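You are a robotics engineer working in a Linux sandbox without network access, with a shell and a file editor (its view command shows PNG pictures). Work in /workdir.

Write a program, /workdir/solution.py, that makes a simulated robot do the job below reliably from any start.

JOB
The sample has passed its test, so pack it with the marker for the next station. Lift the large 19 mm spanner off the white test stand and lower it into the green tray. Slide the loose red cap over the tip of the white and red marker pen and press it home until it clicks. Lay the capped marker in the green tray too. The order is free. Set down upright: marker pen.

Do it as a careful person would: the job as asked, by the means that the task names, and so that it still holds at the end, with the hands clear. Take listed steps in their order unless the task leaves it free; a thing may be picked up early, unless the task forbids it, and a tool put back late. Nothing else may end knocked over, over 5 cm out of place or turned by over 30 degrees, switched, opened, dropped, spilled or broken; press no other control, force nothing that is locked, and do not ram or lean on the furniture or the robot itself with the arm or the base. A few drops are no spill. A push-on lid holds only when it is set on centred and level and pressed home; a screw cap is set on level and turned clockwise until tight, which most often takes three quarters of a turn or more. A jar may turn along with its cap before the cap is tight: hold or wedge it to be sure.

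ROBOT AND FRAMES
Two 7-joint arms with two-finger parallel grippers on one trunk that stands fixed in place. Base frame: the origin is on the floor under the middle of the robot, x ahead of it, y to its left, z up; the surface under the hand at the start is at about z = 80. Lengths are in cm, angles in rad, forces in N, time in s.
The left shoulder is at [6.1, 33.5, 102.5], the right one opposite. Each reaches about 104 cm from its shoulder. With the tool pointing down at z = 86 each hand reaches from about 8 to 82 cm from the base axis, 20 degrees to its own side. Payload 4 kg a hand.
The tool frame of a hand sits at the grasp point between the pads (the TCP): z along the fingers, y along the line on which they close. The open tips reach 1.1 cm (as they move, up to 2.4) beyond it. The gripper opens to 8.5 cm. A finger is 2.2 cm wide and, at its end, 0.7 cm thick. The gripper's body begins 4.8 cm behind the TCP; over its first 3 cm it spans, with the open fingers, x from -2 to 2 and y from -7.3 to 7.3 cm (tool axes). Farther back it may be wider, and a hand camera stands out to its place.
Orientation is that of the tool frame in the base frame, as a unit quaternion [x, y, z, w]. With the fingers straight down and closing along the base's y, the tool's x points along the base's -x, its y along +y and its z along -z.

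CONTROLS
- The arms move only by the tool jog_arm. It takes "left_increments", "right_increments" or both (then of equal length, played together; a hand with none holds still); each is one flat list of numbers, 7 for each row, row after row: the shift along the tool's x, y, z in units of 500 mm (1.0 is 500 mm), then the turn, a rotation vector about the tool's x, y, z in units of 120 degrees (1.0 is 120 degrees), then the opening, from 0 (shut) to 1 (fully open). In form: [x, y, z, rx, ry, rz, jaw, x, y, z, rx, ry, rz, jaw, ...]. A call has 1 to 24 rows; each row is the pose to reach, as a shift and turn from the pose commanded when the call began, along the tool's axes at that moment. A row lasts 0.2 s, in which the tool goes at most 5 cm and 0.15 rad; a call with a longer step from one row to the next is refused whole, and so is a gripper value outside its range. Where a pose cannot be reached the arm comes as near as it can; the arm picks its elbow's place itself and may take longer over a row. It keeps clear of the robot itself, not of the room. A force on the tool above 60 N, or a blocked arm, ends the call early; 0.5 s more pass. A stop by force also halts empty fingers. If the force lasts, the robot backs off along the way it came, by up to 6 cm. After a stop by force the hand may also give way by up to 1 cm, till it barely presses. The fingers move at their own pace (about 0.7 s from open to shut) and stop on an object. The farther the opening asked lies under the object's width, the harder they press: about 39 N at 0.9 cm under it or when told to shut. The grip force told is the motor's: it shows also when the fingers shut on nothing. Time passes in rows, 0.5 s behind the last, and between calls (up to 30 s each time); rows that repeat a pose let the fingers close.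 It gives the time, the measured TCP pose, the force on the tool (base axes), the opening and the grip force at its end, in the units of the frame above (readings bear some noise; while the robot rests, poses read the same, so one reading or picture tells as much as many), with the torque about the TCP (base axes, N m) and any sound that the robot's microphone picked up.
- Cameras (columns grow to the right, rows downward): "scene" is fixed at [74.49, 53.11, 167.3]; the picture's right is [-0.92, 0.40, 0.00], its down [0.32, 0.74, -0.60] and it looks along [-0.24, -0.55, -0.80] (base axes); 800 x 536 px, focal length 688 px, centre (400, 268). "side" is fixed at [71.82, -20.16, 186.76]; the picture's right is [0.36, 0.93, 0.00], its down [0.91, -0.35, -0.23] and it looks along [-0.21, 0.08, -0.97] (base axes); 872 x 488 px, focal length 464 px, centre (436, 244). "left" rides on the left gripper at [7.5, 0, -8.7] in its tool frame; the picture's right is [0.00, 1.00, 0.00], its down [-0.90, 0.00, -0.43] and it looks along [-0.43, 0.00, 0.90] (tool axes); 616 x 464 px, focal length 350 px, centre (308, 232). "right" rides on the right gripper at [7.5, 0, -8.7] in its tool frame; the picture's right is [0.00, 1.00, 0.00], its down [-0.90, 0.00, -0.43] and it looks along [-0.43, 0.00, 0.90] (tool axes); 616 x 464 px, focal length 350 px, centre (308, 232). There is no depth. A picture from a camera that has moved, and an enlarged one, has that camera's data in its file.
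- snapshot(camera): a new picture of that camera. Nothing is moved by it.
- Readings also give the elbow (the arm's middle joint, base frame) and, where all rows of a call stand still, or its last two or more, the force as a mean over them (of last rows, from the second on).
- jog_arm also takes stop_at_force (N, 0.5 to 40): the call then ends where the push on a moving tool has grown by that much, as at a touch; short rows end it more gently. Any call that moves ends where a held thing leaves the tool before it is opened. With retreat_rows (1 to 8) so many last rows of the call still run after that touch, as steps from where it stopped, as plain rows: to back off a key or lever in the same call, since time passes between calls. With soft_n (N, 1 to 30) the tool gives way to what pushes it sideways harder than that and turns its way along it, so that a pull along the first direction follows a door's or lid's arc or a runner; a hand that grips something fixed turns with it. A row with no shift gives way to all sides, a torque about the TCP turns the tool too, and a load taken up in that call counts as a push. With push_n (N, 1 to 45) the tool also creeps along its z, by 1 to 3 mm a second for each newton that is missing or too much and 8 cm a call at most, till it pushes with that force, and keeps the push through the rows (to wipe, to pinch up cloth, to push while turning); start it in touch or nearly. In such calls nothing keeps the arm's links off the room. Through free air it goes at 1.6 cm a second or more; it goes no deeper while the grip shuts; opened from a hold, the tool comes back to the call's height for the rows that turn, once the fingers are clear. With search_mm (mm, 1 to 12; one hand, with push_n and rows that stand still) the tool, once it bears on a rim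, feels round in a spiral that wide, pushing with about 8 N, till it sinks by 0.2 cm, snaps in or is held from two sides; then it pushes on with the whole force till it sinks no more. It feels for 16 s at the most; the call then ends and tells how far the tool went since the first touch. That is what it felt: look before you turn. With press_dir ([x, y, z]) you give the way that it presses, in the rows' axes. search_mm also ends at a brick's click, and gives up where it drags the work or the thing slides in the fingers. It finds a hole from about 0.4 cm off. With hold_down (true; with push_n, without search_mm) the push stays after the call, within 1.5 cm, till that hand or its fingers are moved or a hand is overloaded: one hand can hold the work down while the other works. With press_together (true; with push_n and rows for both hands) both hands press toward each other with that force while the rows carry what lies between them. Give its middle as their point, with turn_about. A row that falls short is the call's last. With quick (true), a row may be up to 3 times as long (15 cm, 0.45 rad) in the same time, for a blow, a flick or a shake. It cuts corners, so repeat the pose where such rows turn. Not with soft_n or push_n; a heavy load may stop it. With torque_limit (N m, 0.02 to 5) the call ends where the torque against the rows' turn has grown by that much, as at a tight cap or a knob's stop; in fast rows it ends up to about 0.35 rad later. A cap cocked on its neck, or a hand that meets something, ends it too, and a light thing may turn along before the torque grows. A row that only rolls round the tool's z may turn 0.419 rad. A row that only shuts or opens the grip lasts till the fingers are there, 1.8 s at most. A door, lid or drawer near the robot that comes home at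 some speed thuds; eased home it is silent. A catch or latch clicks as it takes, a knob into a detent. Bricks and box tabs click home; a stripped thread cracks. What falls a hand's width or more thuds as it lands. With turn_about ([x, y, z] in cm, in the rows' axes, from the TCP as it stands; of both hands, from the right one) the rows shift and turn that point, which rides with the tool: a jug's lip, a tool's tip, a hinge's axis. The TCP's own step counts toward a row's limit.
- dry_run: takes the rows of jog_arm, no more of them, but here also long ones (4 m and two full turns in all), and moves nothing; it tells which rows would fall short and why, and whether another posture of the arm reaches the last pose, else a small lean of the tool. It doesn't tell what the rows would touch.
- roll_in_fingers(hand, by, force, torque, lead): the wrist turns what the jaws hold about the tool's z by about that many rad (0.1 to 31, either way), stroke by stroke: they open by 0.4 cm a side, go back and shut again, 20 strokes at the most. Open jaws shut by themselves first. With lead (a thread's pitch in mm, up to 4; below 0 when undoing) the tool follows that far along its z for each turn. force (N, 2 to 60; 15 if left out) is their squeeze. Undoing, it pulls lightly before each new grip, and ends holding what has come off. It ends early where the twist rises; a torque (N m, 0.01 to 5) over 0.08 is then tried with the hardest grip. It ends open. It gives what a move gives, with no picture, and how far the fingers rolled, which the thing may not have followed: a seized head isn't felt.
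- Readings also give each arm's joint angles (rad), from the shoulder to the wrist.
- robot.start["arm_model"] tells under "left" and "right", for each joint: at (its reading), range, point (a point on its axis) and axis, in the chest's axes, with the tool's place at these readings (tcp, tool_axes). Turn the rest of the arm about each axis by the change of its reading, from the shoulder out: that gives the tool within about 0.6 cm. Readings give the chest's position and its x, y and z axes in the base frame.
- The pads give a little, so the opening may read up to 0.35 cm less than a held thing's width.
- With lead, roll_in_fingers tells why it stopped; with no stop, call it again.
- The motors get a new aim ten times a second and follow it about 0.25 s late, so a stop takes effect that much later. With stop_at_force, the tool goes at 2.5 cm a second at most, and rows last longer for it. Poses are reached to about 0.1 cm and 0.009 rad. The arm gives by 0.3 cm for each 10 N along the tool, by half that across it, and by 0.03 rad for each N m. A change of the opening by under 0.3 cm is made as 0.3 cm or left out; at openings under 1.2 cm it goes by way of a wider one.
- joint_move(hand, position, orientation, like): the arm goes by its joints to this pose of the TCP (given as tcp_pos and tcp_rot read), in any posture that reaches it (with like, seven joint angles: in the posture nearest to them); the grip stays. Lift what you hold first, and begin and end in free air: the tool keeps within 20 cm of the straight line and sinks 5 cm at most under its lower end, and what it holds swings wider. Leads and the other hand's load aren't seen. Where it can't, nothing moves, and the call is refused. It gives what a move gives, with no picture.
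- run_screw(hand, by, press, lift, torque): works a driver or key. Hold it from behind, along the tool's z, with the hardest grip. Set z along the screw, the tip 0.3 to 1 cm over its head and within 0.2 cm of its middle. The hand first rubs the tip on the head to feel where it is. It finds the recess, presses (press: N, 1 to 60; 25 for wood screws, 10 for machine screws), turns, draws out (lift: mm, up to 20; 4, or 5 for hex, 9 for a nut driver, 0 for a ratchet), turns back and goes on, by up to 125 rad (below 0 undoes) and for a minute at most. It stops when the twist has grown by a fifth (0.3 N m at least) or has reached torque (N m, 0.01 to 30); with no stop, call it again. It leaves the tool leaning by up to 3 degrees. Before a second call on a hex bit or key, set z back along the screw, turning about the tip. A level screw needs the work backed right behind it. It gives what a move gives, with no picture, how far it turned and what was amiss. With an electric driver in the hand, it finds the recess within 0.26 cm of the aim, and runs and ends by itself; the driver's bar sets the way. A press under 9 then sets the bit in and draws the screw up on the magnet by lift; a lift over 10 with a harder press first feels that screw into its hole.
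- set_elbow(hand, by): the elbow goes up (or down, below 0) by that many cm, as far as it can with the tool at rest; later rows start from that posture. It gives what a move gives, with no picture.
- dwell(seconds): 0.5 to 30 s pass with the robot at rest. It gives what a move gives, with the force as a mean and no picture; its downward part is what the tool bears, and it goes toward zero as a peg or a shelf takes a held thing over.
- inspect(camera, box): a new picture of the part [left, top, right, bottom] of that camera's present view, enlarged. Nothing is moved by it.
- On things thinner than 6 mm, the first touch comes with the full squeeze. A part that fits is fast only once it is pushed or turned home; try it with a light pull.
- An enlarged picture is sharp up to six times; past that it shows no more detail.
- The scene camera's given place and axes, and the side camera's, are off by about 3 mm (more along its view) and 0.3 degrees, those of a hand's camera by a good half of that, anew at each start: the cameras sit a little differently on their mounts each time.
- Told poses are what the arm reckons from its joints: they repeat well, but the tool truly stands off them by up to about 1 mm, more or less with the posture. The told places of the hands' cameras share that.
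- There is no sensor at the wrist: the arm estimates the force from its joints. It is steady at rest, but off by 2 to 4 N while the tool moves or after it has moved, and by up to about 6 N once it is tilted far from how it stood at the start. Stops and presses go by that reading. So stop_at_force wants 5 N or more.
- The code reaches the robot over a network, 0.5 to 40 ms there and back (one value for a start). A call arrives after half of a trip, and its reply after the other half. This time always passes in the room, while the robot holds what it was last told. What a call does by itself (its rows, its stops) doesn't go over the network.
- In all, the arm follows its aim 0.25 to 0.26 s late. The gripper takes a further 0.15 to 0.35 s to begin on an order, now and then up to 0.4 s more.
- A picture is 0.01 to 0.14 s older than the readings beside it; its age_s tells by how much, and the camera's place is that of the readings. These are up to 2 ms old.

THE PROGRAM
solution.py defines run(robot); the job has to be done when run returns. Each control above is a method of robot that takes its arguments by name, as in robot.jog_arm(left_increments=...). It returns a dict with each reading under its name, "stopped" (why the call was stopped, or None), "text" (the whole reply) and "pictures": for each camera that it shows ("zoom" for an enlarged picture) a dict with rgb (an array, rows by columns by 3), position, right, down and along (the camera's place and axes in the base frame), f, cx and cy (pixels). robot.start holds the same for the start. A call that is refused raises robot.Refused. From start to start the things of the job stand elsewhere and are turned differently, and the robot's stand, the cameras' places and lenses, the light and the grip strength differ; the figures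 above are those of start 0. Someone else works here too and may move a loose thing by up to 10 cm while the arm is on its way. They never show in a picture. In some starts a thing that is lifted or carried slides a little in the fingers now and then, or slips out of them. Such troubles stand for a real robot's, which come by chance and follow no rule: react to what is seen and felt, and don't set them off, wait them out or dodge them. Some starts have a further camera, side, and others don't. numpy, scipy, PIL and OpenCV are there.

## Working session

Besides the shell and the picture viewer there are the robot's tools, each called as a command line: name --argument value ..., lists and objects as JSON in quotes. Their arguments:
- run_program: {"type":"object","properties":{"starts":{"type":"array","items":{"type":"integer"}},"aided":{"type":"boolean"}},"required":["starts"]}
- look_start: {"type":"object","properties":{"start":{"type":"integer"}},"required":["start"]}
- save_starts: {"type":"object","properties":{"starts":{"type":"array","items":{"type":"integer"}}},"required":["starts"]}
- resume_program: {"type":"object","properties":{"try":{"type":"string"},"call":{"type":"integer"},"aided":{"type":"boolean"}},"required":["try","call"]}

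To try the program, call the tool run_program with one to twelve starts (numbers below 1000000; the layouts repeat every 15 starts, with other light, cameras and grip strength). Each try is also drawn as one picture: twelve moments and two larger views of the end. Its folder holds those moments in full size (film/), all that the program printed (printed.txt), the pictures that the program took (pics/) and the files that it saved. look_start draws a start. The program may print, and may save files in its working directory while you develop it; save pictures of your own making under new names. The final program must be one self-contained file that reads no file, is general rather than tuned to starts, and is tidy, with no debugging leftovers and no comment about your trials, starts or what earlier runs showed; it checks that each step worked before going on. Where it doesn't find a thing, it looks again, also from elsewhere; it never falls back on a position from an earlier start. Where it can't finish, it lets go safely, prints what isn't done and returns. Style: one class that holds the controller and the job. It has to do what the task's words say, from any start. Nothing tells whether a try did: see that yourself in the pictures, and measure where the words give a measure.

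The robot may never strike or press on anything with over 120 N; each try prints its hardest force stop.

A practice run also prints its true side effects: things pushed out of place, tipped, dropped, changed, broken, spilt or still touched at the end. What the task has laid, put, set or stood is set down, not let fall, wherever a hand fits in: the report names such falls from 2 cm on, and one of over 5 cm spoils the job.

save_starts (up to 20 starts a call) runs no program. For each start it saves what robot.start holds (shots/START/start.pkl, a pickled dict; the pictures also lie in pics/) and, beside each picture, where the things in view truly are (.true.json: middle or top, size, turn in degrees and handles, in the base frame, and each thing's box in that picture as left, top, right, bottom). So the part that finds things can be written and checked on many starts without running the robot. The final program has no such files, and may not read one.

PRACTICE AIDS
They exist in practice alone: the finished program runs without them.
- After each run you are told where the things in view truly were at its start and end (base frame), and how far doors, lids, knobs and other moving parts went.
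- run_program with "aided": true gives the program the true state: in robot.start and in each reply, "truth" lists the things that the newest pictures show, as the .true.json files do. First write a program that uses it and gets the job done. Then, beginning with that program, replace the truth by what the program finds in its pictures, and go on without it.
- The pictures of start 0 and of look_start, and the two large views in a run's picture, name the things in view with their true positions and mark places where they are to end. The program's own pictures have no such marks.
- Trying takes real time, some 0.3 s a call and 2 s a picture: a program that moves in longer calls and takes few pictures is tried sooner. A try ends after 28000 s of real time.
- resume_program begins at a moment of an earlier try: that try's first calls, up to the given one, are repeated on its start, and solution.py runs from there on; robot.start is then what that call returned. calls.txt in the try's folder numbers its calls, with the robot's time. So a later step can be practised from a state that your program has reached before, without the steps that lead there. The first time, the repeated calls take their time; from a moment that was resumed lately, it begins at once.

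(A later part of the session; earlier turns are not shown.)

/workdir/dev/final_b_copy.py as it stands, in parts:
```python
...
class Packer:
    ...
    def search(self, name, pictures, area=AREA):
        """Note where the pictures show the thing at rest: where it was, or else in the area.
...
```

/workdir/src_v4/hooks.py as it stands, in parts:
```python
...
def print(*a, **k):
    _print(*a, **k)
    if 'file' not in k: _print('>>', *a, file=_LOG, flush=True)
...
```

View /workdir/dev/m.png

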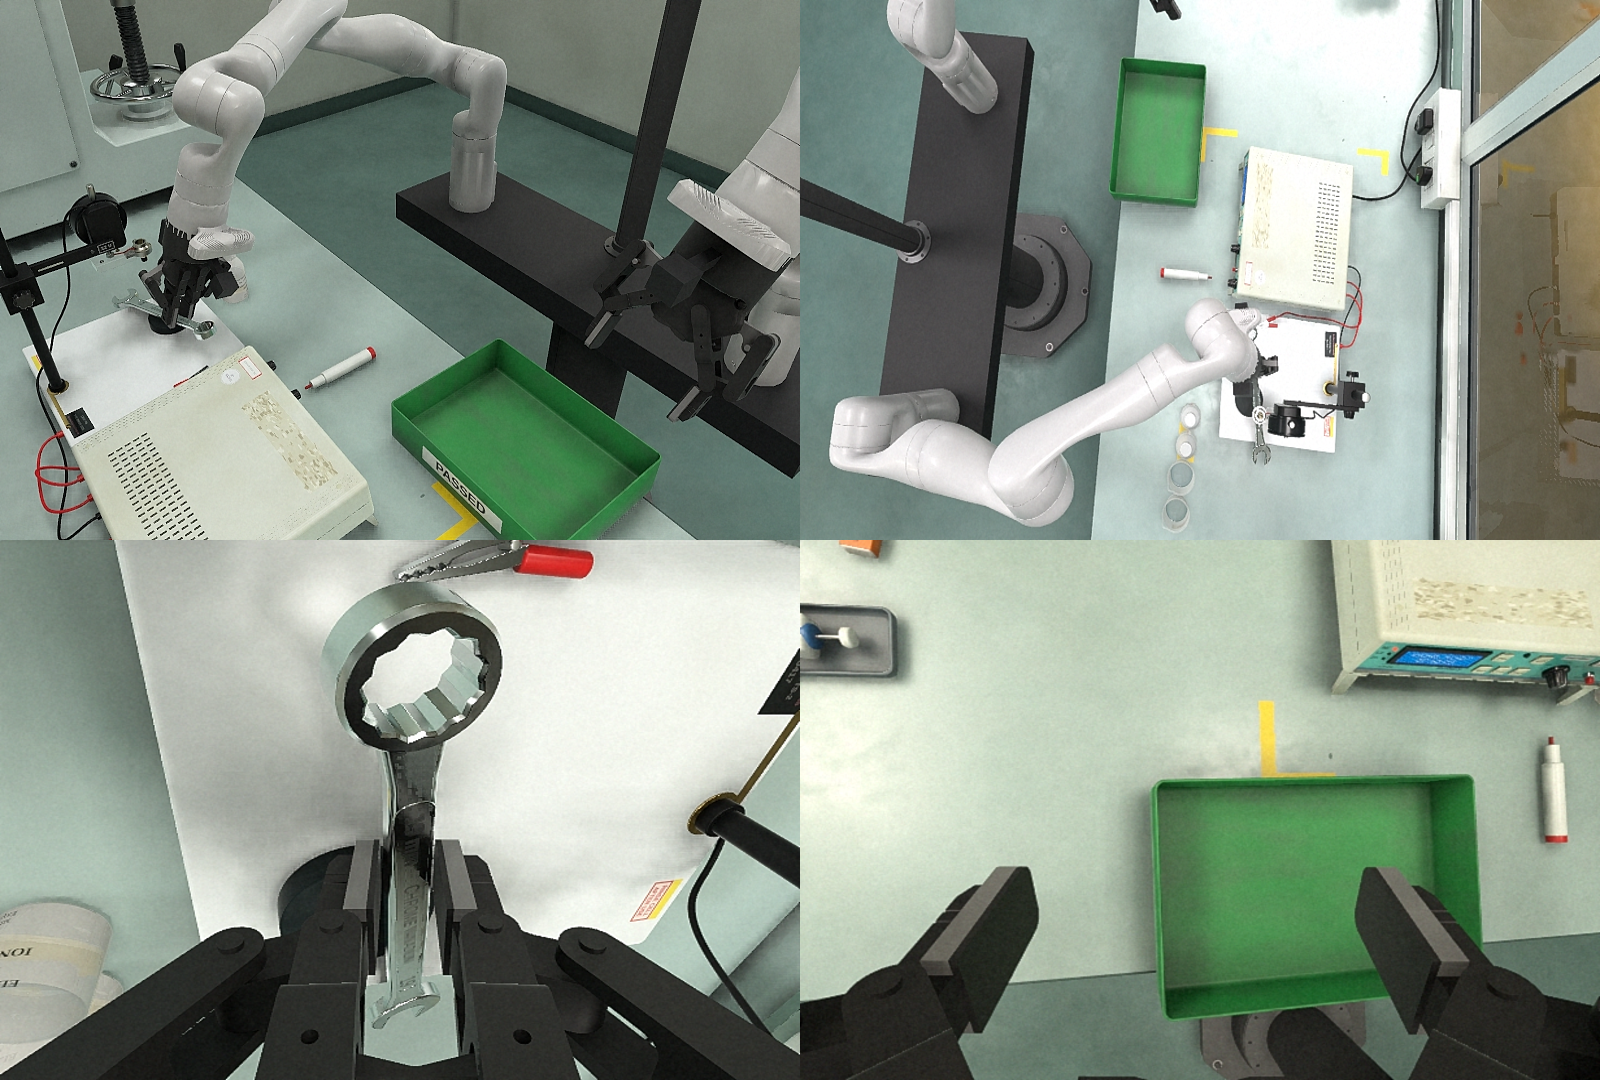

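```bash
cd /workdir; sed -n 120,420p src/a_head.py
```

```text
    body = [(0, 0, -8.5, 3.6), (0, 0, -12, 3.9), (-4.2, 0, -9.2, 2.0), (-4.2, 0, -11.5, 2.0),
            (8, 0, -10, 2.4), *((0, 0, -z, 4.7) for z in range(16, 35, 4))]
    return np.vstack([finger, np.multiply(finger, (1, -1, 1, 1)), body])


def finger_tip(opening):
    return 2.4 - 1.3 * (opening / OPEN) ** 2


def thing_balls(name):
    if name == "spanner":
        return np.array([(*point[:2], 0, 0.35) for point in OUTLINES[name][0][::2]])
    start, end = ROUND[name][0][0], ROUND[name][-1][1]
    return np.array([(x, 0, 0, 0.9) for x in np.linspace(start + 0.9, end - 0.9, 7)])


def project(picture, points):
    """Pixel places of points; not a number behind the camera."""
    local = (points - picture["position"]) @ picture["axes"]
    scale = picture["f"] / np.where(local[..., 2:] > 1, local[..., 2:], np.nan)
    return local[..., :2] * scale + (picture["cx"] - 0.5, picture["cy"] - 0.5)


def sample(image, pixels):
    """The image's values at a 2-D array of pixel places; not a number outside it."""
    pixels = np.nan_to_num(pixels, nan=-9).astype(np.float32)
    return cv2.remap(image, pixels, None, cv2.INTER_LINEAR, borderValue=(np.nan,) * 4)


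def in_view(picture, points):
    pixels = project(picture, points)
    return ((pixels > 0) & (pixels < picture["rgb"].shape[1::-1])).all(axis=-1)


def outline(name):
    """Points, tangents, colours and part numbers along a thing's edges.

    The edges run anticlockwise round what they enclose, as seen from the thing's +z.
    Of the rims of a round thing, only the half on that side is given.
    """
    def arc(centre, first, second, start, end, count):
        angles = np.radians(np.linspace(start, end, count + 1))[:, None]
        return centre + first * np.cos(angles) + second * np.sin(angles)

    parts = []
    for start, end, radius, colour in ROUND.get(name, ()):
        edge = np.linspace((start, -radius, 0), (end, -radius, 0), 5 + int(2 * (end - start)))
        sides = [edge, edge[::-1] * (1, -1, 1)]
        rim = 0.94 * radius
        rims = [arc(s * X, rim * Z, way * rim * Y, -70, 70, 2 + int(7 * radius))
                for s, way in ((start, -1), (end, 1)) if colour == RED]
        groups = [[stroke] for stroke in sides + rims] if rims and end - start > 2 else [sides + rims]
        parts += [(colour, strokes) for strokes in groups]
    if name == "spanner":
        shaft = np.linspace((-9.5, 0.52, 0), (7, 0.78, 0), 21)
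        half = [shaft[:11], shaft[10:], arc(10.65 * X, 2 * X, 2 * Y, 55, 160, 10)]
        ring = [arc(-11.45 * X + 0.15 * Z, 1.43 * X, 1.43 * Y, a, a + 90, 5) for a in range(45, 360, 90)]
        root = arc(11.1 * X, X, Y, 115, 245, 7)
        parts = [(PLAIN, [stroke]) for stroke in (*half, *(h * (1, -1, 1) for h in half), *ring, root)]
    if name == "jaw":       # the spanner's open jaw is slanted, which tells its two faces apart
        flats = [np.linspace((0, y, 0), (1.7, y, 0), 8) for y in (-1.1, -0.95, -0.8, 0.8, 0.95, 1.1)]
        parts = [(PLAIN, [carried(pose(11 * X) @ turned(Z, -15), flat) for flat in flats])]
    if name == "tray":
        corners = np.array([(1, 1), (-1, 1), (-1, -1), (1, -1)]) * TRAY[:2]
        parts = [(GREEN, [np.linspace((*corners[i - 1], z), (*corners[i], z), 13) for z in (0, TRAY[2])])
                 for i in range(4)]
    rows = [((a + b) / 2, unit(b - a), colour, number)
            for number, (colour, strokes) in enumerate(parts)
            for stroke in strokes for a, b in zip(stroke, stroke[1:])]
    return [np.array(column) for column in zip(*rows)]


OUTLINES = {name: outline(name) for name in (*LYING, "jaw", "tray")}


def prepared(picture):
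    """A picture with its layers: redness, greenness and the doubled direction of its edges."""
    r, g, b = cv2.split(cv2.GaussianBlur(picture["rgb"].astype(np.float32), (0, 0), 0.7))
    shades = cv2.merge([np.log(r + g + b + 60), np.log((g + 20) / (r + 20))])
    shades -= cv2.GaussianBlur(shades, (0, 0), 2.5)
    slope = np.gradient(shades, axis=1) + 1j * np.gradient(shades, axis=0)
    power = (abs(slope) ** 2).sum(axis=-1).astype(np.float32)
    edges = (slope ** 2).sum(axis=-1) / (power / 2 + cv2.GaussianBlur(power, (0, 0), 2.5) + 0.015 ** 2)
    layers = np.dstack([np.clip(3.5 * (r - np.maximum(g, b)) / (r + 40) - 0.1, 0, 1),
                        np.clip(8 * (g - np.maximum(r, b)) / (g + 30) - 0.5, 0, 1),
                        edges.real, edges.imag]).astype(np.float32)
    axes = np.column_stack([picture[key] for key in ("right", "down", "along")])
    return dict(picture, layers={0: layers}, axes=axes)


def blurred(picture, pixels):
    """The picture's layers blurred by about so many pixels, and the blur that was used."""
    blur = 2.0 ** np.clip(np.round(np.log2(pixels)), 0, 5)
    if blur not in picture["layers"]:
        picture["layers"][blur] = cv2.GaussianBlur(picture["layers"][0], (0, 0), blur)
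    return picture["layers"][blur], blur


def evidence(name, poses, picture, slack):
    """How well each outline point, at each pose, lies on an edge of its kind (up to 1)."""
    points, tangents, colours, _ = OUTLINES[name]
    if name in ROUND:
        eye = carried(inv(poses), picture["position"][None])[:, 0]
        poses = poses @ pose(turn=np.outer(np.arctan2(-eye[:, 1], eye[:, 2]), X))
        # An end that faces the camera is bounded by the far half of its rim.
        first, last = ROUND[name][0][0], ROUND[name][-1][1]
        facing = np.isclose(points[:, 0], np.clip(eye[:, :1], first, last))
        mirror = np.where(facing[..., None], (1, 1, -1), 1)
        points, tangents = points * mirror, tangents * mirror
    pixels = project(picture, carried(poses, points))
    along = unit(project(picture, carried(poses, points + 0.1 * tangents)) - pixels)
    distance = np.median(norm(poses[:, :3, 3] - picture["position"], axis=1))
    layers, blur = blurred(picture, slack * picture["f"] / distance)
    across = along[..., ::-1] * (-1, 1)
    step = sample(layers, pixels - 1.5 * blur * across) - sample(layers, pixels + 1.5 * blur * across)
    edge = sample(layers, pixels)[..., 2:] @ (1, -1j) * (across @ (1, 1j)) ** 2
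    return np.choose(colours, (step[..., RED], step[..., GREEN], edge.real * blur ** 0.3))


def pooled(views):
    """The mean over the views that show a point, counting for less where they are few."""
    return np.nansum(views, axis=0) / (np.isfinite(views).sum(axis=0) + 0.5)


def combined(parts, weights=None):
    """One score from those of a thing's parts, which is high only where all are seen."""
    return np.exp(np.average(np.log(np.maximum(parts, 0) + 0.03), axis=0, weights=weights)) - 0.03


def match(name, poses, pictures, slack=0.1, up_to=np.inf, covered=None):
    """How well the pictures show the thing, up to a place along its x, at each pose.

    Some of its parts may lie outside the pictures or, but for a marker's tail, at covered points.
    """
    views = np.array([evidence(name, poses, picture, slack) for picture in pictures])
    points, _, _, parts = OUTLINES[name]
    if covered:
        views[:, covered(carried(poses, points)) & ((points[:, 0] > 0) | (name == "spanner"))] = np.nan
    used = points[:, 0] < up_to
    members = used & (parts == np.unique(parts[used])[:, None])
    members = members / members.sum(axis=1, keepdims=True)
    shown = members @ np.isfinite(views).any(axis=0).T + 1e-6
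    return combined(members @ pooled(views).T / shown, shown) * np.minimum(shown.mean(axis=0) / 0.6, 1) ** 2


def fit(name, guess, pictures, spread, slack=0.4, frame=None, **limits):
    """The pose near the guess that matches best.

    The spread is in cm along, and degrees about, the axes of the frame, or else of the guess.
    """
    def varied(draws):
        return frame @ pose(*np.hsplit(draws * spread, 2)) @ inv(frame) @ guess

    frame = guess if frame is None else frame
    random = np.random.default_rng(0)
    spread = np.array(spread) * np.repeat((1, np.pi / 180), 3)
    mean, cover = np.zeros(6), np.eye(6)
    for step in np.geomspace(slack, 0.05, 14):
        draws = np.clip(random.multivariate_normal(mean, cover, 160), -4, 4)
        scores = match(name, varied(draws), pictures, step, **limits)
        best = draws[np.argsort(0.0005 * (draws ** 2).sum(axis=1) - scores)[:20]]
        cover = 0.3 * cover + 0.7 * (best - mean).T @ (best - mean) / len(best)
        mean = best.mean(axis=0)
    return varied(mean)


def level_grid(cell, height, area=AREA):
    axes = [np.arange(low, high, cell) for low, high in area.T]
    return np.stack(np.meshgrid(*axes, height, indexing="ij"), axis=-1)


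def patches(pictures, colour, height, area):
    """Where the patches of a colour would be if they were at that height."""
    places = []
    for picture in pictures:
        mask = (picture["layers"][0][..., colour] > 0.5).astype(np.uint8)
        _, _, stats, centres = cv2.connectedComponentsWithStats(mask)
        for count, centre in zip(stats[1:, cv2.CC_STAT_AREA], centres[1:]):
            ray = picture["axes"] @ (*(centre + 0.5 - (picture["cx"], picture["cy"])), picture["f"])
            size = (height - picture["position"][2]) / ray[2]
            place = picture["position"] + size * ray
            sized = 0.15 < count * size ** 2 < 30 if colour == RED else count * size ** 2 > 60
            if (size > 0 and sized and (np.clip(place[:2], *area) == place[:2]).all()
                    and all(norm(place - known) > 0.4 for known in places)):
                places.append(place)
    return places


def spanner_guesses(pictures, height, area, cell=0.4):
    """The level poses at that height where the edges of all pictures best form a spanner."""
    grid = level_grid(cell, height, area)[:, :, 0]
    views = []
    for picture in pictures:
        pixels = project(picture, grid)
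        layers, _ = blurred(picture, 0.15 * picture["f"] / max(picture["position"][2] - height, 5))
        edges = sample(layers, pixels)[..., 2:] @ (1, 1j)
        normal = np.sqrt(edges).conj()
        slope = [(normal * (np.gradient(pixels, axis=i) @ (1, 1j))).real for i in (0, 1)]
        views.append(abs(edges) * np.exp(2j * np.arctan2(slope[1], slope[0])))
    size = [fft.next_fast_len(n) for n in grid.shape[:2]]
    spectrum = fft.fft2(pooled(views).astype(np.complex64), size)
    points, tangents, _, parts = OUTLINES["spanner"]
    headings = np.arange(0, 360, 3)
    scores = []
    for spin in np.exp(1j * np.radians(headings)):
        places = np.round(points @ (1, 1j, 0) * spin / cell)
        stencils = np.zeros((parts.max() + 1, *size), np.complex64)
        np.add.at(stencils, (parts, places.real.astype(int), places.imag.astype(int)),
                  -(tangents @ (1, 1j, 0) * spin) ** 2 / np.bincount(parts)[parts])
        scores.append(combined(fft.ifft2(spectrum * fft.fft2(stencils).conj()).real))
    scores = np.array(scores)[:, :len(grid), :grid.shape[1]]
    best = scores.max(axis=0)
    peaks = np.argwhere(best == ndimage.maximum_filter(best, 9))
    peaks = peaks[np.argsort(-best[tuple(peaks.T)])[:6]]
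    return [pose(grid[i, j]) @ turned(Z, headings[scores[:, i, j].argmax()]) for i, j in peaks]


def guesses(name, pictures, area):
    """Poses in the area at which the pictures may show the thing: level, propped up or upright."""
    if name == "tray":
        return [pose((*place[:2], BENCH)) @ turned(Z, heading) for heading in range(0, 180, 15)
                for place in patches(pictures, GREEN, BENCH + TRAY[2] / 2, area)]
    found = []
    if name == "spanner":
        leans = [pose(end * X) @ turned(Z, heading) @ turned(Y, np.sign(end) * rise) @ pose(-end * X)
                 for end, heading, rise in product((-12, 11.5), range(-6, 7, 3), range(6, 49, 6))]
        for floor in (BENCH, BENCH + 2, PLATE_TOP, PAD_TOP):
            for guess in spanner_guesses(pictures, floor + 0.6, area):
                found.extend(guess @ [np.eye(4), *leans])
        return found
    headings = turned(Z, np.arange(0, 360, 15 if name == "cap" else 5))
    first, last = ROUND[name][0][0], ROUND[name][-1][1]
    rises = range(-45, 61, 15) if name == "pen" else [0]
    for middle in [(start + end) / 2 for start, end, _, colour in ROUND[name] if colour == RED]:
        for floor, rise in [(PLATE_TOP, 0), (BENCH, 90), *((BENCH, rise) for rise in rises)]:
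            sine = np.sin(np.radians(rise))
            height = floor + LYING[name] * np.sqrt(1 - sine ** 2) + middle * sine - min(first * sine, last * sine)
            turns = headings[:1 if rise == 90 else None] @ turned(Y, -rise) @ pose(-middle * X)
            for place in patches(pictures, RED, height + 0.2, area):
                found.extend(pose(place) @ turns)
    return found


def hollowness(cap, picture):
    """How much darker the middle of the cap's end at -x is than its rim (0 for the closed end)."""
    radii = np.array([0.15, 0.3, 0.45, 0.8])[:, None, None]
    rings = radii * turned(X, np.arange(0, 360, 15))[:, :3, 2] + ROUND["cap"][0][0] * X
    red = sample(picture["rgb"][..., 0].astype(np.float32), project(picture, carried(cap, rings)))
    return 1 - np.percentile(red[:3], 25) / np.median(red[3])


def tray_pixels(picture, tray):
    """Which pixels show the tray."""
    corners = np.array(list(product((-1, 1), (-1, 1), (0, 1)))) * (TRAY + 0.5)
    pixels = project(picture, carried(tray, corners))
    hull = np.zeros(picture["rgb"].shape[:2], np.uint8)
    if np.isfinite(pixels).all():
        cv2.fillConvexPoly(hull, cv2.convexHull(pixels.astype(np.int32)), 1)
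    return (hull > 0) & (picture["layers"][0][..., GREEN] > 0.5)


def bare_pixels(picture, seeds):
    """Which pixels show the bare bench: those joined to the seeds by an even, like colour."""
    shades = np.log(cv2.GaussianBlur(picture["rgb"].astype(np.float32), (0, 0), 1.2) + 20)
    pixels = project(picture, seeds[None])
    seen = np.isfinite(sample(shades, pixels)[0, :, 0])
    if seen.sum() < 30:
        return np.zeros(shades.shape[:2], bool)
    at = tuple(np.round(pixels[0, seen]).astype(int).T[::-1])
    shades -= np.median(shades[at], axis=0)
    light = shades.mean(axis=-1)
    slope = np.hypot(*np.gradient(light - cv2.GaussianBlur(light, (0, 0), 4)))
    like = (norm(shades - light[..., None], axis=-1) < 0.06) & (light > -0.7) & (slope < 0.008)
    labels, _ = ndimage.label(ndimage.binary_opening(like, iterations=2))
    seeded = np.bincount(labels[at], minlength=labels.max() + 1) >= min(0.08 * seen.sum(), 25)
    return ndimage.binary_dilation(seeded[labels] & (labels > 0), iterations=2)


def seen_through(pictures, masks, points):
    """Whether at least two of the pictures have their mask behind each point of a grid."""
    rows = points.reshape(len(points), -1, 3)
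    votes = sum(sample(mask.astype(np.float32), project(picture, rows)) > 0.5
                for picture, mask in zip(pictures, masks))
    return votes.reshape(points.shape[:-1]) >= 2
```

```bash
cd /workdir; cat src/hooks.py | head -120; cat runs/025_start118/log.txt | cut -c1-220 | tail -50
```

```text
# ---------------- development hooks ----------------
import time as _time, traceback as _tb, pickle as _pickle
_LOG = open('log.txt', 'w'); _CALLS = open('calls.pkl', 'wb')
def _log(*a):
    print(*a, file=_LOG, flush=True)
def _show(T):
    return '(%.2f %.2f %.2f h%.1f e%.1f)' % (*T[:3, 3], np.degrees(np.arctan2(T[1, 0], T[0, 0])), np.degrees(np.arcsin(np.clip(T[2, 0], -1, 1))))
_TRUE = {}; _NAMES = {'marker': 'marker pen', 'pen': 'marker pen', 'cap': 'marker cap', 'spanner': 'spanner', 'tray': 'pass tray'}
class _Spy:
    def __init__(s, robot): s.r = robot; s.start = robot.start; s.Refused = robot.Refused; s.n = 0; s.t = 0; s.pics = 0
    def __getattr__(s, name):
        def call(**kw):
            s.n += 1
            try: reply = getattr(s.r, name)(**kw)
            except s.r.Refused as e: _log('   REFUSED', name, e); raise
            s.t = reply.get('time_s', s.t)
            if name in ('jog_arm', 'joint_move', 'dry_run'):
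                _pickle.dump((s.n, name, kw, {k: v for k, v in reply.items() if k not in ('pictures', 'truth')}), _CALLS); _CALLS.flush()
            if s.n > 520: raise SystemError('too many calls')
            if name in ('snapshot', 'inspect'):
                s.pics += 1
                for t in reply.get('truth') or []:
                    if 'centre' in t and t['name'] in _TRUE and ('bottle' in t['name'] and 'cap' not in t['name'] or 'beaker' in t['name'] or 'pad' in t['name']) and norm(np.subtract(t['centre'], _TRUE[t['name']][0])) > 0.12: _log('   !! MOVED', t['name'], _TRUE[t['name']], t['centre'], s.n)
                    if 'centre' in t: _TRUE[t['name']] = (t['centre'], t.get('yaw'), t.get('tilt'), s.n)
            extra = [l for l in reply['text'].split('\n') if l and not l.startswith(('left_', 'right_', 'chest', 'time_s', 'left joints allow', 'right joints allow', 'stops so far'))]
            opts = {k: v for k, v in kw.items() if 'increments' not in k}
            if name == 'jog_arm' and (extra or opts):
                h = 'left' if 'left_increments' in kw else 'right'
                _log('   #%d jog' % s.n, h, list(opts), reply[h + '_tcp_pos'], 'F', reply[h + '_contact_force'], 'w', reply[h + '_width'], ' | '.join(extra).replace('the force on the tool changed by as much as was asked','touch').split('; the commanded')[0][:170])
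            if name == 'dry_run' and 'short' in reply['text']: _log('   #%d dry' % s.n, __import__('re').sub(r'row [\d, ]+ \(', '(', reply['text'])[:130].replace('\n', ' | '))
            return reply
        return call
def _wrap(name, after):
    plain = getattr(Packer, name)
    def wrapped(self, *a, **k):
        t0 = _time.process_time()
        result = plain(self, *a, **k)
        _log('#%d %.0fs %s' % (self.robot.n, self.robot.t, name), after(self, result, *a, **k), 'cpu %.1f' % (_time.process_time() - t0))
        return result
    setattr(Packer, name, wrapped)
_LAST = []
_match = match
def match(name, poses, pictures, *a, **k):
    r = _match(name, poses, pictures, *a, **k)
    if len(poses) in (1, 3): _LAST.extend(np.round(r, 2).tolist())
    return r
def _scores():
    r = list(_LAST)[-7:]; _LAST.clear(); return r
_wrap('search', lambda s, r, name, pics, *a: f"{name} {_show(s.rests[name]) if r else 'NOT SEEN'} {_scores()} n{len(pics)} true {_TRUE.get(_NAMES[name])}")
_wrap('look_in_hand', lambda s, r, hand, *a: f"{hand} {r} grip {_show(s.grip[hand])} at {_show(s.held_pose(hand))} {_scores()} true {_TRUE.get(_NAMES[s.held[hand]])}")
_wrap('close_in', lambda s, r, hand, name, g, l: f"{hand} {name} " + ('None' if r is None else 'tool %s z %s in thing %s crowd %.2f' % (_show(r), np.round(r[:3, 2], 2), np.round((inv(s.rests[name]) @ r)[:3, 3], 2), s.crowding(hand, r[None], 4.0, name, True)[0])))
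_wrap('find_mouth', lambda s, r, hand: f"{_show(s.rests['cap'])} true {_TRUE.get('marker cap')}")
_hol = hollowness
def hollowness(c, p):
    r = _hol(c, p); _log('   hollow %.2f' % r, np.round(carried(inv(c), p['position'][None])[0])); return r
_wrap('pick', lambda s, r, hand, name, *a: f"{hand} {name} {r} " + (f"grip {_show(s.grip[hand])} w {s.now[hand + '_width']}" if r else ''))
_wrap('put', lambda s, r, hand, tray=False, *a: f"{hand} tray={tray} {r} " + ' '.join(f'{k}{_show(v)}' for k, v in s.rests.items()))
_wrap('meeting', lambda s, r: f"{_show(r[0])} right z {np.round((r[0] @ inv(s.grip['right']))[:3, 2], 2)} left z {np.round((r[0] @ r[1] @ inv(s.grip['left']))[:3, 2], 2)}")
_wrap('sight_joint', lambda s, r: f"{r} {np.round(s.cap_on_marker()[:3, 3], 2)} tilt {np.round(np.degrees(s.cap_on_marker()[1:3, 0]), 1)} L {_show(s.grip['left'])} R {_show(s.grip['right'])} {_scores()}")
_wrap('cap_marker', lambda s, r: '')
_wrap('check_tray', lambda s, r: f'face down {s.face_down}')
_wrap('seize', lambda s, r, hand, name, T: f"{hand} {name} {_show(T)} z {np.round(s.tool(hand)[:3, 2], 2)} F {s.now[hand + '_contact_force']} w {s.now[hand + '_width']}")
_wrap('survey', lambda s, r: (_pickle.dump({k: v for k, v in s.__dict__.items() if k in ('bare', 'field', 'pad', 'rests')}, open('map.pkl', 'wb')), f'pad {s.pad}')[1])
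_print = print
def print(*a, **k):
    _print(*a, **k)
    if 'file' not in k: _print('>>', *a, file=_LOG, flush=True)
def run(robot):
    spy = _Spy(robot)
    try: Packer(spy).work()
    except Exception: print(_tb.format_exc()[-1200:])
    print('calls', spy.n, 'pictures', spy.pics, 'time', spy.t)cat: runs/025_start118/log.txt: No such file or directory
```

```bash
cd /workdir; ls runs/*/log.txt | tr '\n' ' '; echo; for f in runs/0{1,2}*/log.txt; do grep -H -A6 "close_in.*spanner tool" $f | grep -E "close_in|pick |look_in_hand|>>" | cut -c1-230 | sed 's#runs/##; s#/log.txt##' ; done | grep -v "^--" | tail -90
```

```text
runs/010_start0/log.txt runs/011_start0/log.txt runs/013_start1/log.txt runs/013_start2/log.txt runs/013_start3/log.txt runs/013_start4/log.txt runs/013_start5/log.txt runs/013_start6/log.txt runs/014_start0/log.txt runs/014_start2/log.txt runs/014_start6/log.txt runs/015_start0/log.txt runs/015_start6/log.txt runs/015_start9/log.txt runs/016_start1/log.txt runs/016_start10/log.txt runs/016_start11/log.txt runs/016_start13/log.txt runs/016_start3/log.txt runs/016_start8/log.txt runs/017_start16/log.txt runs/017_start18/log.txt runs/017_start20/log.txt runs/017_start23/log.txt runs/017_start27/log.txt runs/017_start29/log.txt runs/018_start15/log.txt runs/018_start17/log.txt runs/018_start19/log.txt runs/018_start21/log.txt runs/018_start22/log.txt runs/018_start24/log.txt runs/019_start15/log.txt runs/019_start31/log.txt runs/019_start33/log.txt runs/019_start34/log.txt runs/019_start35/log.txt runs/019_start37/log.txt runs/020_start15/log.txt runs/020_start20/log.txt runs/020_start27/log.txt runs/020_start40/log.txt runs/020_start41/log.txt runs/020_start42/log.txt runs/020_start43/log.txt runs/020_start44/log.txt runs/021_start41/log.txt runs/021_start46/log.txt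 runs/021_start50/log.txt runs/022_start43/log.txt runs/022_start50/log.txt runs/022_start52/log.txt runs/024_start111/log.txt runs/027_start117/log.txt runs/028_start117/log.txt runs/029_start117/log.txt 
021_start46-#410 491s pick left spanner True grip (-0.05 0.00 2.07 h0.0 e4.8) w 1.56 cpu 1.0
021_start50:#83 138s close_in right spanner tool (77.21 -18.98 86.90 h94.2 e-9.6) z [ 0.29 -0.14 -0.95] in thing [-4.23 -0.36  1.25] crowd 0.16 cpu 0.4
021_start50-#88 146s pick right spanner True grip (-3.96 0.00 2.06 h180.0 e10.1) w 1.65 cpu 0.9
021_start50-#96 160s look_in_hand right True grip (-3.93 0.00 1.71 h180.0 e10.0) at (60.59 17.31 89.71 h58.0 e0.1) [0.29, 0.29, 0.29] true ([60.5, 17.3, 89.3], 58.0, 0, 96) cpu 0.5
021_start50:#116 190s close_in left spanner tool (59.89 17.17 82.85 h59.3 e0.0) z [ 0. -0. -1.] in thing [-0.    0.    1.95] crowd 0.00 cpu 0.4
021_start50-#121 197s pick left spanner True grip (-0.01 0.00 2.01 h0.0 e0.1) w 1.57 cpu 0.8
021_start50-#126 205s look_in_hand left True grip (0.41 0.00 2.18 h0.0 e2.5) at (55.74 -9.15 90.21 h-9.4 e-29.6) [0.32, 0.32, 0.32] true ([55.8, -9.0, 90.3], -7.0, 75, 126) cpu 0.4
021_start50->> Setback: the right hand doesn't get at the spanner.
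021_start50:#152 252s close_in left spanner tool (53.71 -11.59 82.45 h-75.2 e0.0) z [-0. -0. -1.] in thing [-0.5  -0.    1.95] crowd 0.00 cpu 0.4
021_start50-#157 260s pick left spanner True grip (0.50 0.00 1.94 h0.0 e-0.1) w 1.57 cpu 0.9
021_start50-#163 270s look_in_hand left True grip (1.50 0.00 1.82 h0.0 e-1.4) at (60.20 17.03 89.37 h-120.9 e1.5) [0.18, 0.17, 0.17] true ([60.4, 17.3, 89.2], -121.0, 0, 163) cpu 0.4
022_start43:#82 143s close_in right spanner tool (82.26 -23.64 86.90 h94.6 e-9.6) z [ 0.29 -0.14 -0.95] in thing [-4.23 -0.36  1.25] crowd 0.00 cpu 0.3
022_start43-#87 150s pick right spanner True grip (-3.88 0.00 2.12 h-180.0 e9.9) w 1.64 cpu 0.9
022_start43-#92 158s look_in_hand right True grip (-3.92 0.00 1.74 h-180.0 e9.8) at (57.91 -0.92 84.35 h-89.8 e-0.2) [0.31, 0.31, 0.31] true ([58.1, -1.1, 83.9], -90.0, 1, 92) cpu 0.4
022_start43:#107 181s close_in left spanner tool (58.71 -0.73 82.45 h-89.8 e0.0) z [-0. -0. -1.] in thing [-0.    0.    1.95] crowd 0.00 cpu 0.4
022_start43->> Setback: the left hand didn't get hold of the spanner.
022_start43:#131 216s close_in left spanner tool (61.77 -6.00 82.53 h-90.2 e5.0) z [-0.   -0.09 -1.  ] in thing [-0.68  0.    2.03] crowd 0.00 cpu 0.3
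022_start43-#136 223s pick left spanner True grip (0.48 0.00 2.16 h-0.0 e4.9) w 1.55 cpu 0.8
022_start43-#143 238s look_in_hand left True grip (1.00 0.00 1.94 h0.0 e5.1) at (71.56 32.88 89.62 h12.2 e-0.2) [0.23, 0.23, 0.22] true ([71.5, 32.9, 89.3], 12.0, 0, 143) cpu 0.4
022_start43:#163 265s close_in left spanner tool (70.57 32.76 82.85 h11.8 e0.0) z [ 0. -0. -1.] in thing [0.   0.   1.95] crowd 0.00 cpu 0.3
022_start43-#168 272s pick left spanner True grip (0.02 0.00 1.95 h0.0 e0.1) w 1.55 cpu 0.7
022_start43-#172 281s look_in_hand left True grip (0.05 0.00 1.96 h-0.0 e-4.8) at (60.44 -1.90 92.60 h75.3 e-65.1) [0.21, 0.2, 0.2] true ([60.5, -1.7, 92.3], 76.0, 70, 172) cpu 0.2
022_start43:#203 340s close_in left spanner tool (57.82 0.99 82.45 h90.3 e0.0) z [ 0.  0. -1.] in thing [-0.    0.    1.95] crowd 0.00 cpu 0.3
022_start43-#208 347s pick left spanner True grip (-0.01 0.00 1.95 h-0.0 e-0.2) w 1.55 cpu 0.8
022_start43-#215 361s look_in_hand left True grip (0.45 0.00 1.70 h0.0 e-0.1) at (71.54 32.58 89.68 h12.2 e-0.0) [0.24, 0.24, 0.24] true ([71.5, 32.6, 89.4], 12.0, 180, 215) cpu 0.4
022_start43:#235 388s close_in left spanner tool (70.58 32.54 82.85 h12.0 e0.0) z [ 0. -0. -1.] in thing [0.   0.   1.95] crowd 0.00 cpu 0.4
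022_start43-#240 395s pick left spanner True grip (0.01 0.00 1.99 h0.0 e-0.3) w 1.55 cpu 0.8
022_start43-#244 404s look_in_hand left True grip (-0.00 0.00 2.00 h-0.0 e-5.0) at (60.49 -1.98 92.61 h74.5 e-65.2) [0.21, 0.21, 0.21] true ([60.5, -1.8, 92.3], 74.0, 110, 244) cpu 0.2
022_start43:#275 462s close_in left spanner tool (57.84 -0.94 82.45 h89.6 e0.0) z [ 0. -0. -1.] in thing [-0.    0.    1.95] crowd 0.00 cpu 0.3
022_start43-#280 469s pick left spanner True grip (0.01 0.00 2.04 h0.0 e-0.2) w 1.55 cpu 0.8
022_start43-#287 483s look_in_hand left True grip (0.45 0.00 1.75 h-0.0 e0.1) at (71.56 32.63 89.73 h12.3 e-0.2) [0.25, 0.25, 0.25] true ([71.5, 32.7, 89.4], 12.0, 0, 287) cpu 0.4
022_start50:#97 157s close_in right spanner tool (77.28 -18.99 86.90 h94.8 e-9.6) z [ 0.29 -0.14 -0.95] in thing [-4.23 -0.36  1.25] crowd 0.24 cpu 0.3
022_start50-#102 164s pick right spanner True grip (-3.87 0.00 1.99 h180.0 e10.2) w 1.65 cpu 0.8
022_start50-#110 179s look_in_hand right True grip (-3.76 0.00 1.60 h180.0 e10.2) at (60.54 17.10 89.75 h58.4 e0.1) [0.26, 0.26, 0.26] true ([60.4, 17.2, 89.3], 58.0, 0, 110) cpu 0.4
022_start50:#130 208s close_in left spanner tool (59.99 17.12 82.85 h60.3 e0.0) z [ 0. -0. -1.] in thing [-0.    0.    1.95] crowd 0.00 cpu 0.3
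022_start50-#135 215s pick left spanner True grip (-0.00 0.00 1.97 h0.0 e0.3) w 1.57 cpu 0.7
022_start50-#140 222s look_in_hand left True grip (0.24 0.00 2.26 h0.0 e2.4) at (55.48 -8.79 91.67 h75.3 e-62.5) [0.24, 0.24, 0.27] true ([55.5, -8.6, 91.6], 75.0, 61, 140) cpu 0.4
022_start50:#169 280s close_in left spanner tool (51.92 -12.34 82.45 h-89.5 e0.0) z [-0. -0. -1.] in thing [ 0.   -0.    1.95] crowd 0.00 cpu 0.3
022_start50-#174 287s pick left spanner True grip (-0.03 0.00 1.99 h180.0 e-0.2) w 1.57 cpu 0.8
022_start50-#181 299s look_in_hand left True grip (0.83 0.00 1.78 h-180.0 e1.0) at (60.06 16.83 89.53 h58.6 e-0.9) [0.25, 0.25, 0.22] true ([60.3, 17.2, 89.3], 58.0, 180, 181) cpu 0.4
022_start50:#201 328s close_in left spanner tool (60.50 17.25 82.85 h59.6 e0.0) z [ 0. -0. -1.] in thing [0.   0.   1.95] crowd 0.00 cpu 0.3
022_start50-#206 335s pick left spanner True grip (0.03 0.00 2.06 h0.0 e0.3) w 1.57 cpu 0.7
022_start50-#211 343s look_in_hand left True grip (-0.04 0.00 2.39 h0.0 e1.5) at (55.44 -8.99 91.80 h75.2 e-61.8) [0.24, 0.26, 0.26] true ([55.6, -8.5, 91.4], 75.0, 120, 211) cpu 0.4
022_start50:#240 401s close_in left spanner tool (51.97 -12.42 82.45 h-89.8 e0.0) z [-0. -0. -1.] in thing [-0.   -0.    1.95] crowd 0.00 cpu 0.4
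022_start50-#245 408s pick left spanner True grip (0.04 0.00 2.04 h180.0 e-0.2) w 1.57 cpu 0.9
022_start50-#252 420s look_in_hand left True grip (0.86 0.00 1.69 h180.0 e1.8) at (60.14 16.72 89.72 h58.7 e-2.1) [0.24, 0.24, 0.2] true ([60.5, 17.2, 89.4], 59.0, 0, 252) cpu 0.4
022_start52:#82 141s close_in right spanner tool (72.70 -18.83 86.80 h95.4 e-14.9) z [ 0.17 -0.24 -0.96] in thing [-4.31 -0.16  1.15] crowd 0.00 cpu 0.3
022_start52-#87 148s pick right spanner True grip (-3.82 0.00 2.20 h180.0 e14.8) w 1.6 cpu 0.8
022_start52->> Setback: the spanner slipped out of the right hand.
022_start52:#105 177s close_in left spanner tool (65.86 -19.29 86.84 h-41.7 e28.1) z [ 0.35 -0.31 -0.88] in thing [ 1.66 -0.    1.93] crowd 0.00 cpu 0.3
022_start52->> Setback: the spanner slipped out of the left hand.
022_start52:#128 209s close_in left spanner tool (65.60 -19.36 86.68 h-41.9 e27.6) z [ 0.34 -0.31 -0.89] in thing [ 1.66 -0.    1.91] crowd 0.00 cpu 0.3
022_start52->> Setback: the spanner slipped out of the left hand.
022_start52:#151 242s close_in left spanner tool (65.29 -19.76 86.76 h-42.2 e27.1) z [ 0.34 -0.31 -0.89] in thing [ 2.16 -0.    1.94] crowd 0.00 cpu 0.3
022_start52-#156 248s pick left spanner True grip (-2.49 0.00 1.54 h-0.0 e10.0) w 1.56 cpu 0.9
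022_start52-#163 263s look_in_hand left True grip (-2.25 0.00 2.19 h0.0 e11.5) at (62.56 37.14 88.82 h14.7 e-1.5) [0.29, 0.3, 0.3] true ([62.4, 37.1, 88.8], 14.0, 6, 163) cpu 0.3
022_start52:#183 290s close_in left spanner tool (61.65 36.85 82.85 h13.0 e0.0) z [ 0. -0. -1.] in thing [ 0.   -0.    1.95] crowd 0.00 cpu 0.4
022_start52-#188 297s pick left spanner True grip (-0.00 0.00 2.02 h0.0 e0.2) w 1.56 cpu 0.7
022_start52-#192 306s look_in_hand left True grip (0.20 0.00 2.14 h0.0 e1.3) at (54.44 -2.05 92.76 h74.4 e-71.3) [0.22, 0.23, 0.23] true ([54.4, -2.1, 92.3], 75.0, 71, 192) cpu 0.3
022_start52:#223 366s close_in left spanner tool (53.86 7.13 82.45 h-73.5 e0.0) z [-0. -0. -1.] in thing [-0.    0.    1.95] crowd 0.00 cpu 0.4
022_start52-#228 373s pick left spanner True grip (0.04 0.00 1.97 h-180.0 e-0.0) w 1.56 cpu 1.0
022_start52->> Setback: the spanner slipped out of the left hand.
022_start52:#244 397s close_in left spanner tool (56.40 33.40 84.76 h5.6 e-16.8) z [-0.27 -0.16 -0.95] in thing [-1.   -0.07  0.47] crowd 0.30 cpu 0.4
022_start52-#249 405s pick left spanner True grip (-1.03 0.00 0.55 h-180.0 e0.2) w 1.64 cpu 0.8
022_start52-#255 413s look_in_hand left True grip (-0.83 0.00 1.09 h-180.0 e1.3) at (62.88 37.12 88.89 h-165.1 e-1.1) [0.3, 0.3, 0.3] true ([62.6, 37.1, 89.0], -165.0, 174, 255) cpu 0.5
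022_start52:#275 440s close_in left spanner tool (61.90 36.71 82.85 h14.1 e0.0) z [ 0. -0. -1.] in thing [-0.    0.    1.95] crowd 0.00 cpu 0.4
022_start52-#280 447s pick left spanner True grip (-0.01 0.00 2.02 h180.0 e-0.0) w 1.56 cpu 0.7
022_start52-#284 457s look_in_hand left True grip (-0.49 0.00 2.31 h-180.0 e0.3) at (54.47 -2.26 92.31 h-105.0 e59.7) [0.34, 0.34, 0.34] true ([54.6, -1.7, 91.4], -105.0, 120, 284) cpu 0.2
022_start52:#318 516s close_in left spanner tool (56.37 4.20 82.45 h73.3 e0.0) z [ 0. -0. -1.] in thing [0.   0.   1.95] crowd 0.00 cpu 0.3
022_start52->> Setback: the spanner slipped out of the left hand.
022_start52:#338 545s close_in left spanner tool (56.43 5.33 82.45 h-105.7 e0.0) z [-0.  0. -1.] in thing [ 0.   -0.    1.95] crowd 0.00 cpu 0.3
022_start52-#343 552s pick left spanner True grip (-0.08 0.00 1.94 h0.0 e-0.0) w 1.56 cpu 0.7
022_start52-#350 567s look_in_hand left True grip (0.85 0.00 2.34 h-0.0 e0.5) at (63.18 37.17 88.96 h15.1 e-0.5) [0.29, 0.28, 0.28] true ([63.0, 37.1, 89.1], 15.0, 1, 350) cpu 0.4
024_start111:#83 135s close_in right spanner tool (82.41 -23.93 86.90 h94.7 e-9.6) z [ 0.29 -0.14 -0.95] in thing [-4.23 -0.36  1.25] crowd 0.22 cpu 0.3
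024_start111-#88 142s pick right spanner True grip (-3.97 0.00 2.03 h180.0 e10.1) w 1.65 cpu 0.8
024_start111-#92 150s look_in_hand right True grip (-3.96 0.00 1.89 h-180.0 e9.9) at (55.90 -14.99 84.12 h-89.8 e0.0) [0.36, 0.36, 0.36] true ([56.0, -14.8, 83.9], -90.0, 0, 92) cpu 0.3
024_start111-#96 162s look_in_hand right True grip (-3.82 0.00 1.63 h-180.0 e9.5) at (54.04 -13.14 84.15 h89.8 e0.4) [0.39, 0.39, 0.39] true ([53.9, -13.2, 83.7], 90.0, 4, 96) cpu 0.2
024_start111:#130 213s close_in left spanner tool (57.89 -16.95 82.60 h-88.4 e10.0) z [ 0.   -0.17 -0.98] in thing [0.87 0.   2.1 ] crowd 0.00 cpu 0.3
024_start111-#135 220s pick left spanner True grip (0.43 0.00 2.26 h180.0 e-10.3) w 1.56 cpu 5.5
024_start111-#142 233s look_in_hand left True grip (0.68 0.00 2.43 h180.0 e-10.2) at (61.75 14.40 89.31 h-143.7 e0.0) [0.25, 0.25, 0.25] true ([61.7, 14.4, 89.1], -144.0, 0, 142) cpu 0.4
027_start117:#7 232s close_in left spanner tool (65.12 -19.86 82.68 h-68.7 e20.0) z [ 0.12 -0.32 -0.94] in thing [-1.79  0.    2.18] crowd 0.00 cpu 0.4
027_start117-#13 243s pick left spanner True grip (0.89 0.00 2.74 h-0.0 e19.7) w 1.56 cpu 1.0
027_start117:#180 480s close_in left spanner tool (55.98 3.08 82.45 h-75.0 e0.0) z [-0. -0. -1.] in thing [-0.    0.    1.95] crowd 0.00 cpu 0.3
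027_start117->> Setback: the spanner slipped out of the left hand.
027_start117:#200 506s close_in left spanner tool (55.92 3.11 82.45 h-75.6 e0.0) z [-0. -0. -1.] in thing [-0.    0.    1.95] crowd 0.00 cpu 0.3
027_start117-#205 513s pick left spanner True grip (-0.08 0.00 1.99 h0.0 e-0.2) w 1.56 cpu 0.6
027_start117-#212 526s look_in_hand left True grip (-0.04 0.00 2.17 h0.0 e-0.4) at (62.25 34.16 89.23 h-28.2 e0.4) [0.32, 0.32, 0.32] true ([62.4, 34.1, 88.9], -28.0, 1, 212) cpu 0.3
029_start117:#14 238s close_in left spanner tool (65.15 -19.71 82.68 h-68.0 e20.0) z [ 0.13 -0.32 -0.94] in thing [-1.79  0.    2.18] crowd 0.00 cpu 0.3
029_start117-#20 249s pick left spanner True grip (0.93 0.00 2.66 h0.0 e20.4) w 1.56 cpu 0.8
029_start117-#27 264s look_in_hand left True grip (1.08 0.00 2.50 h0.0 e19.2) at (62.32 33.98 89.65 h-28.7 e1.4) [0.24, 0.24, 0.24] true None cpu 0.3
```

```bash
cd /workdir; python3 - <<'E'
import glob,re
for f in sorted(glob.glob('runs/0*/log.txt')):
    L=open(f).read().split('\n')
    for i,l in enumerate(L):
        m=re.search(r'close_in (\w+) spanner tool \(\S+ \S+ (\S+) .*z (\[.*?\]) in thing (\[.*?\])',l)
        if m and float(m[2])>86.3 and float(l.split('tool (')[1].split()[0])>69:
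            nxt=[x for x in L[i+1:i+14] if 'pick ' in x or 'look_in_hand' in x or '>>' in x][:2]
            out=[]
            for x in nxt:
                g=re.search(r'grip \((\S+) \S+ (\S+) \S+ e(\S+)\)',x); w=re.search(r' w (\S+)',x)
                out.append(' '.join(g.groups())+(' w'+w[1] if w else '') if g else x[3:50])
            print(f[5:-8],m[1][0],m[3],m[4],' | '.join(out))
E
```

```text
014_start0 r [ 0.29 -0.07 -0.96] [-4.23 -0.36  1.25] -4.01 2.04 10.2 w1.57 | Setback: the spanner slipped out of the right h
014_start2 r [ 0.29 -0.05 -0.96] [-4.23 -0.36  1.25] -4.01 2.17 10.2 w1.65 | -3.77 2.47 5.0
014_start6 r [ 0.28 -0.05 -0.96] [-4.23 -0.36  1.25] Setback: the right hand didn't get hold of the  | 4 188s pick left spanner False  cpu 0.2
014_start6 r [ 0.27 -0.24 -0.93] [-4.43 -0.17  1.18] Setback: the spanner slipped out of the right h | 0 217s pick left spanner False  cpu 0.2
014_start6 r [ 0.38 -0.2  -0.9 ] [-4.   -0.38  1.32] -3.22 2.60 20.0 w1.66 | -3.39 2.69 21.4
015_start0 r [ 0.29 -0.14 -0.95] [-4.23 -0.36  1.25] -3.89 2.08 10.0 w1.65 | -3.92 1.90 9.5
015_start6 r [ 0.29 -0.13 -0.95] [-4.23 -0.36  1.25] -3.97 2.02 10.4 w1.66 | -3.86 2.33 13.4
015_start9 r [ 0.17 -0.24 -0.96] [-4.31 -0.16  1.15] -3.92 2.32 15.3 w1.59 | -3.81 2.57 17.1
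016_start10 r [ 0.17 -0.24 -0.96] [-4.31 -0.16  1.15] -3.84 2.18 15.1 w1.56 | Setback: the spanner slipped out of the right h
016_start10 r [ 0.17 -0.24 -0.96] [-4.31 -0.16  1.15] -3.83 2.32 14.8 w1.6 | -3.62 2.61 22.6
016_start11 r [ 0.17 -0.24 -0.96] [-4.31 -0.16  1.15] -3.89 2.31 15.2 w1.59 | -3.99 2.05 14.9
016_start13 r [ 0.29 -0.14 -0.95] [-4.23 -0.36  1.25] -3.91 2.08 10.5 w1.64 | -4.29 2.16 8.3
017_start16 r [ 0.41 -0.04 -0.91] [-4.12 -0.57  1.28] -3.94 1.75 5.3 w1.64 | -3.32 1.72 6.3
017_start18 r [ 0.29 -0.14 -0.95] [-4.23 -0.36  1.25] -3.96 2.12 10.2 w1.66 | -4.10 1.90 8.6
017_start20 r [ 0.29 -0.13 -0.95] [-4.23 -0.36  1.25] -4.06 2.02 9.7 w1.64 | Setback: the spanner slipped out of the right h
017_start23 r [ 0.17 -0.24 -0.96] [-4.31 -0.16  1.15] -3.80 2.30 15.2 w1.6 | -3.74 2.19 14.9
017_start27 r [ 0.29 -0.14 -0.95] [-4.23 -0.36  1.25] -3.98 1.95 9.8 w1.65 | Setback: the spanner slipped out of the right h
017_start27 r [ 0.26 -0.26 -0.93] [-5.36 -0.37  1.29] -4.81 2.73 14.9 w1.65 | Setback: the spanner slipped out of the right h
017_start27 r [ 0.14 -0.02 -0.99] [ 0.   -0.3   2.15] -0.04 2.19 0.2 w1.59 | Setback: the spanner slipped out of the right h
017_start29 r [ 0.29 -0.14 -0.95] [-4.23 -0.36  1.25] -3.94 2.09 10.3 w1.64 | -3.98 1.98 10.4
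018_start15 r [ 0.17 -0.24 -0.96] [-4.31 -0.16  1.15] Setback: the spanner slipped out of the right h | 1 357s pick left spanner False  cpu 5.4
018_start15 r [ 0.29 -0.23 -0.93] [-3.86 -0.37  1.29] -3.27 2.29 14.9 w1.63 | Setback: the spanner slipped out of the right h
018_start17 r [ 0.29 -0.14 -0.95] [-4.23 -0.36  1.25] -3.95 1.98 10.0 w1.64 | Setback: the spanner slipped out of the right h
018_start19 r [ 0.29 -0.14 -0.95] [-4.23 -0.36  1.25] -3.94 2.11 10.2 w1.63 | -4.09 2.09 8.2
018_start21 r [ 0.29 -0.14 -0.95] [-4.23 -0.36  1.25] -3.92 2.11 9.9 w1.63 | -3.89 1.68 9.3
018_start22 r [ 0.17 -0.24 -0.96] [-4.31 -0.16  1.15] -3.98 2.26 14.9 w1.6 | -4.00 1.97 14.6
018_start24 r [ 0.17 -0.24 -0.96] [-4.31 -0.16  1.15] -3.83 2.25 14.7 w1.6 | -3.84 2.07 14.5
019_start15 r [ 0.17 -0.24 -0.96] [-4.31 -0.16  1.15] -3.93 2.21 15.0 w1.6 | Setback: the spanner slipped out of the right h
019_start15 r [ 0.16 -0.15 -0.98] [-4.93 -0.28  1.98] -3.60 3.91 25.1 w1.6 | -4.38 1.88 15.0
019_start31 r [ 0.41 -0.03 -0.91] [-4.12 -0.57  1.28] -3.96 1.78 4.8 w1.68 | -3.94 2.09 6.2
019_start33 r [ 0.29 -0.14 -0.95] [-4.23 -0.36  1.25] -3.90 2.07 10.4 w1.64 | Setback: the spanner slipped out of the right h
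019_start33 l [ 0.34 -0.38 -0.86] [-1.69 -0.17  1.18] 0.89 2.03 30.2 w1.61 | 0.48 1.69 25.0
019_start34 r [ 0.29 -0.14 -0.95] [-4.23 -0.36  1.25] -3.88 2.01 9.8 w1.63 | -3.95 1.66 11.8
019_start35 r [ 0.29 -0.13 -0.95] [-4.23 -0.36  1.25] -3.98 2.06 10.1 w1.65 | Setback: the spanner slipped out of the right h
019_start37 l [ 0.3  -0.39 -0.87] [-4.65 -0.38  1.33] 3.65 3.24 25.2 w1.68 | 3.84 3.21 23.9
020_start15 r [ 0.17 -0.24 -0.96] [-4.31 -0.16  1.15] -3.96 2.21 15.0 w1.6 | -3.92 2.40 21.1
020_start20 r [ 0.29 -0.14 -0.95] [-4.23 -0.36  1.25] -3.94 1.99 10.0 w1.64 | Setback: the spanner slipped out of the right h
020_start20 r [ 0.28 -0.06 -0.96] [-3.61 -0.34  1.18] -3.50 1.54 4.8 w1.64 | -3.47 1.33 4.2
020_start27 r [ 0.29 -0.14 -0.95] [-4.23 -0.36  1.25] -3.92 2.06 10.2 w1.65 | -3.91 1.89 10.3
020_start40 r [ 0.17 -0.24 -0.96] [-4.31 -0.16  1.15] -3.81 2.27 15.0 w1.61 | -3.84 1.78 14.9
020_start41 r [ 0.17 -0.24 -0.96] [-4.31 -0.16  1.15] -3.91 2.28 15.6 w1.61 | -3.82 1.93 16.4
020_start42 r [ 0.29 -0.14 -0.95] [-4.23 -0.36  1.25] -3.93 2.06 10.3 w1.64 | -3.96 1.83 11.6
020_start43 r [ 0.29 -0.14 -0.95] [-4.23 -0.36  1.25] -4.03 1.93 9.7 w1.64 | -4.07 1.65 10.0
020_start44 r [ 0.29 -0.14 -0.95] [-4.23 -0.36  1.25] -3.89 2.06 9.8 w1.63 | -3.90 1.80 8.9
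021_start41 r [ 0.17 -0.24 -0.96] [-4.31 -0.16  1.15] -3.81 2.23 15.0 w1.61 | -3.81 2.14 18.1
021_start46 r [ 0.4   0.05 -0.91] [-4.   -0.53  1.2 ] -3.92 1.32 -0.2 w1.69
021_start50 r [ 0.29 -0.14 -0.95] [-4.23 -0.36  1.25] -3.96 2.06 10.1 w1.65 | -3.93 1.71 10.0
022_start43 r [ 0.29 -0.14 -0.95] [-4.23 -0.36  1.25] -3.88 2.12 9.9 w1.64 | -3.92 1.74 9.8
022_start50 r [ 0.29 -0.14 -0.95] [-4.23 -0.36  1.25] -3.87 1.99 10.2 w1.65 | -3.76 1.60 10.2
022_start52 r [ 0.17 -0.24 -0.96] [-4.31 -0.16  1.15] -3.82 2.20 14.8 w1.6 | Setback: the spanner slipped out of the right h
024_start111 r [ 0.29 -0.14 -0.95] [-4.23 -0.36  1.25] -3.97 2.03 10.1 w1.65 | -3.96 1.89 9.9
```

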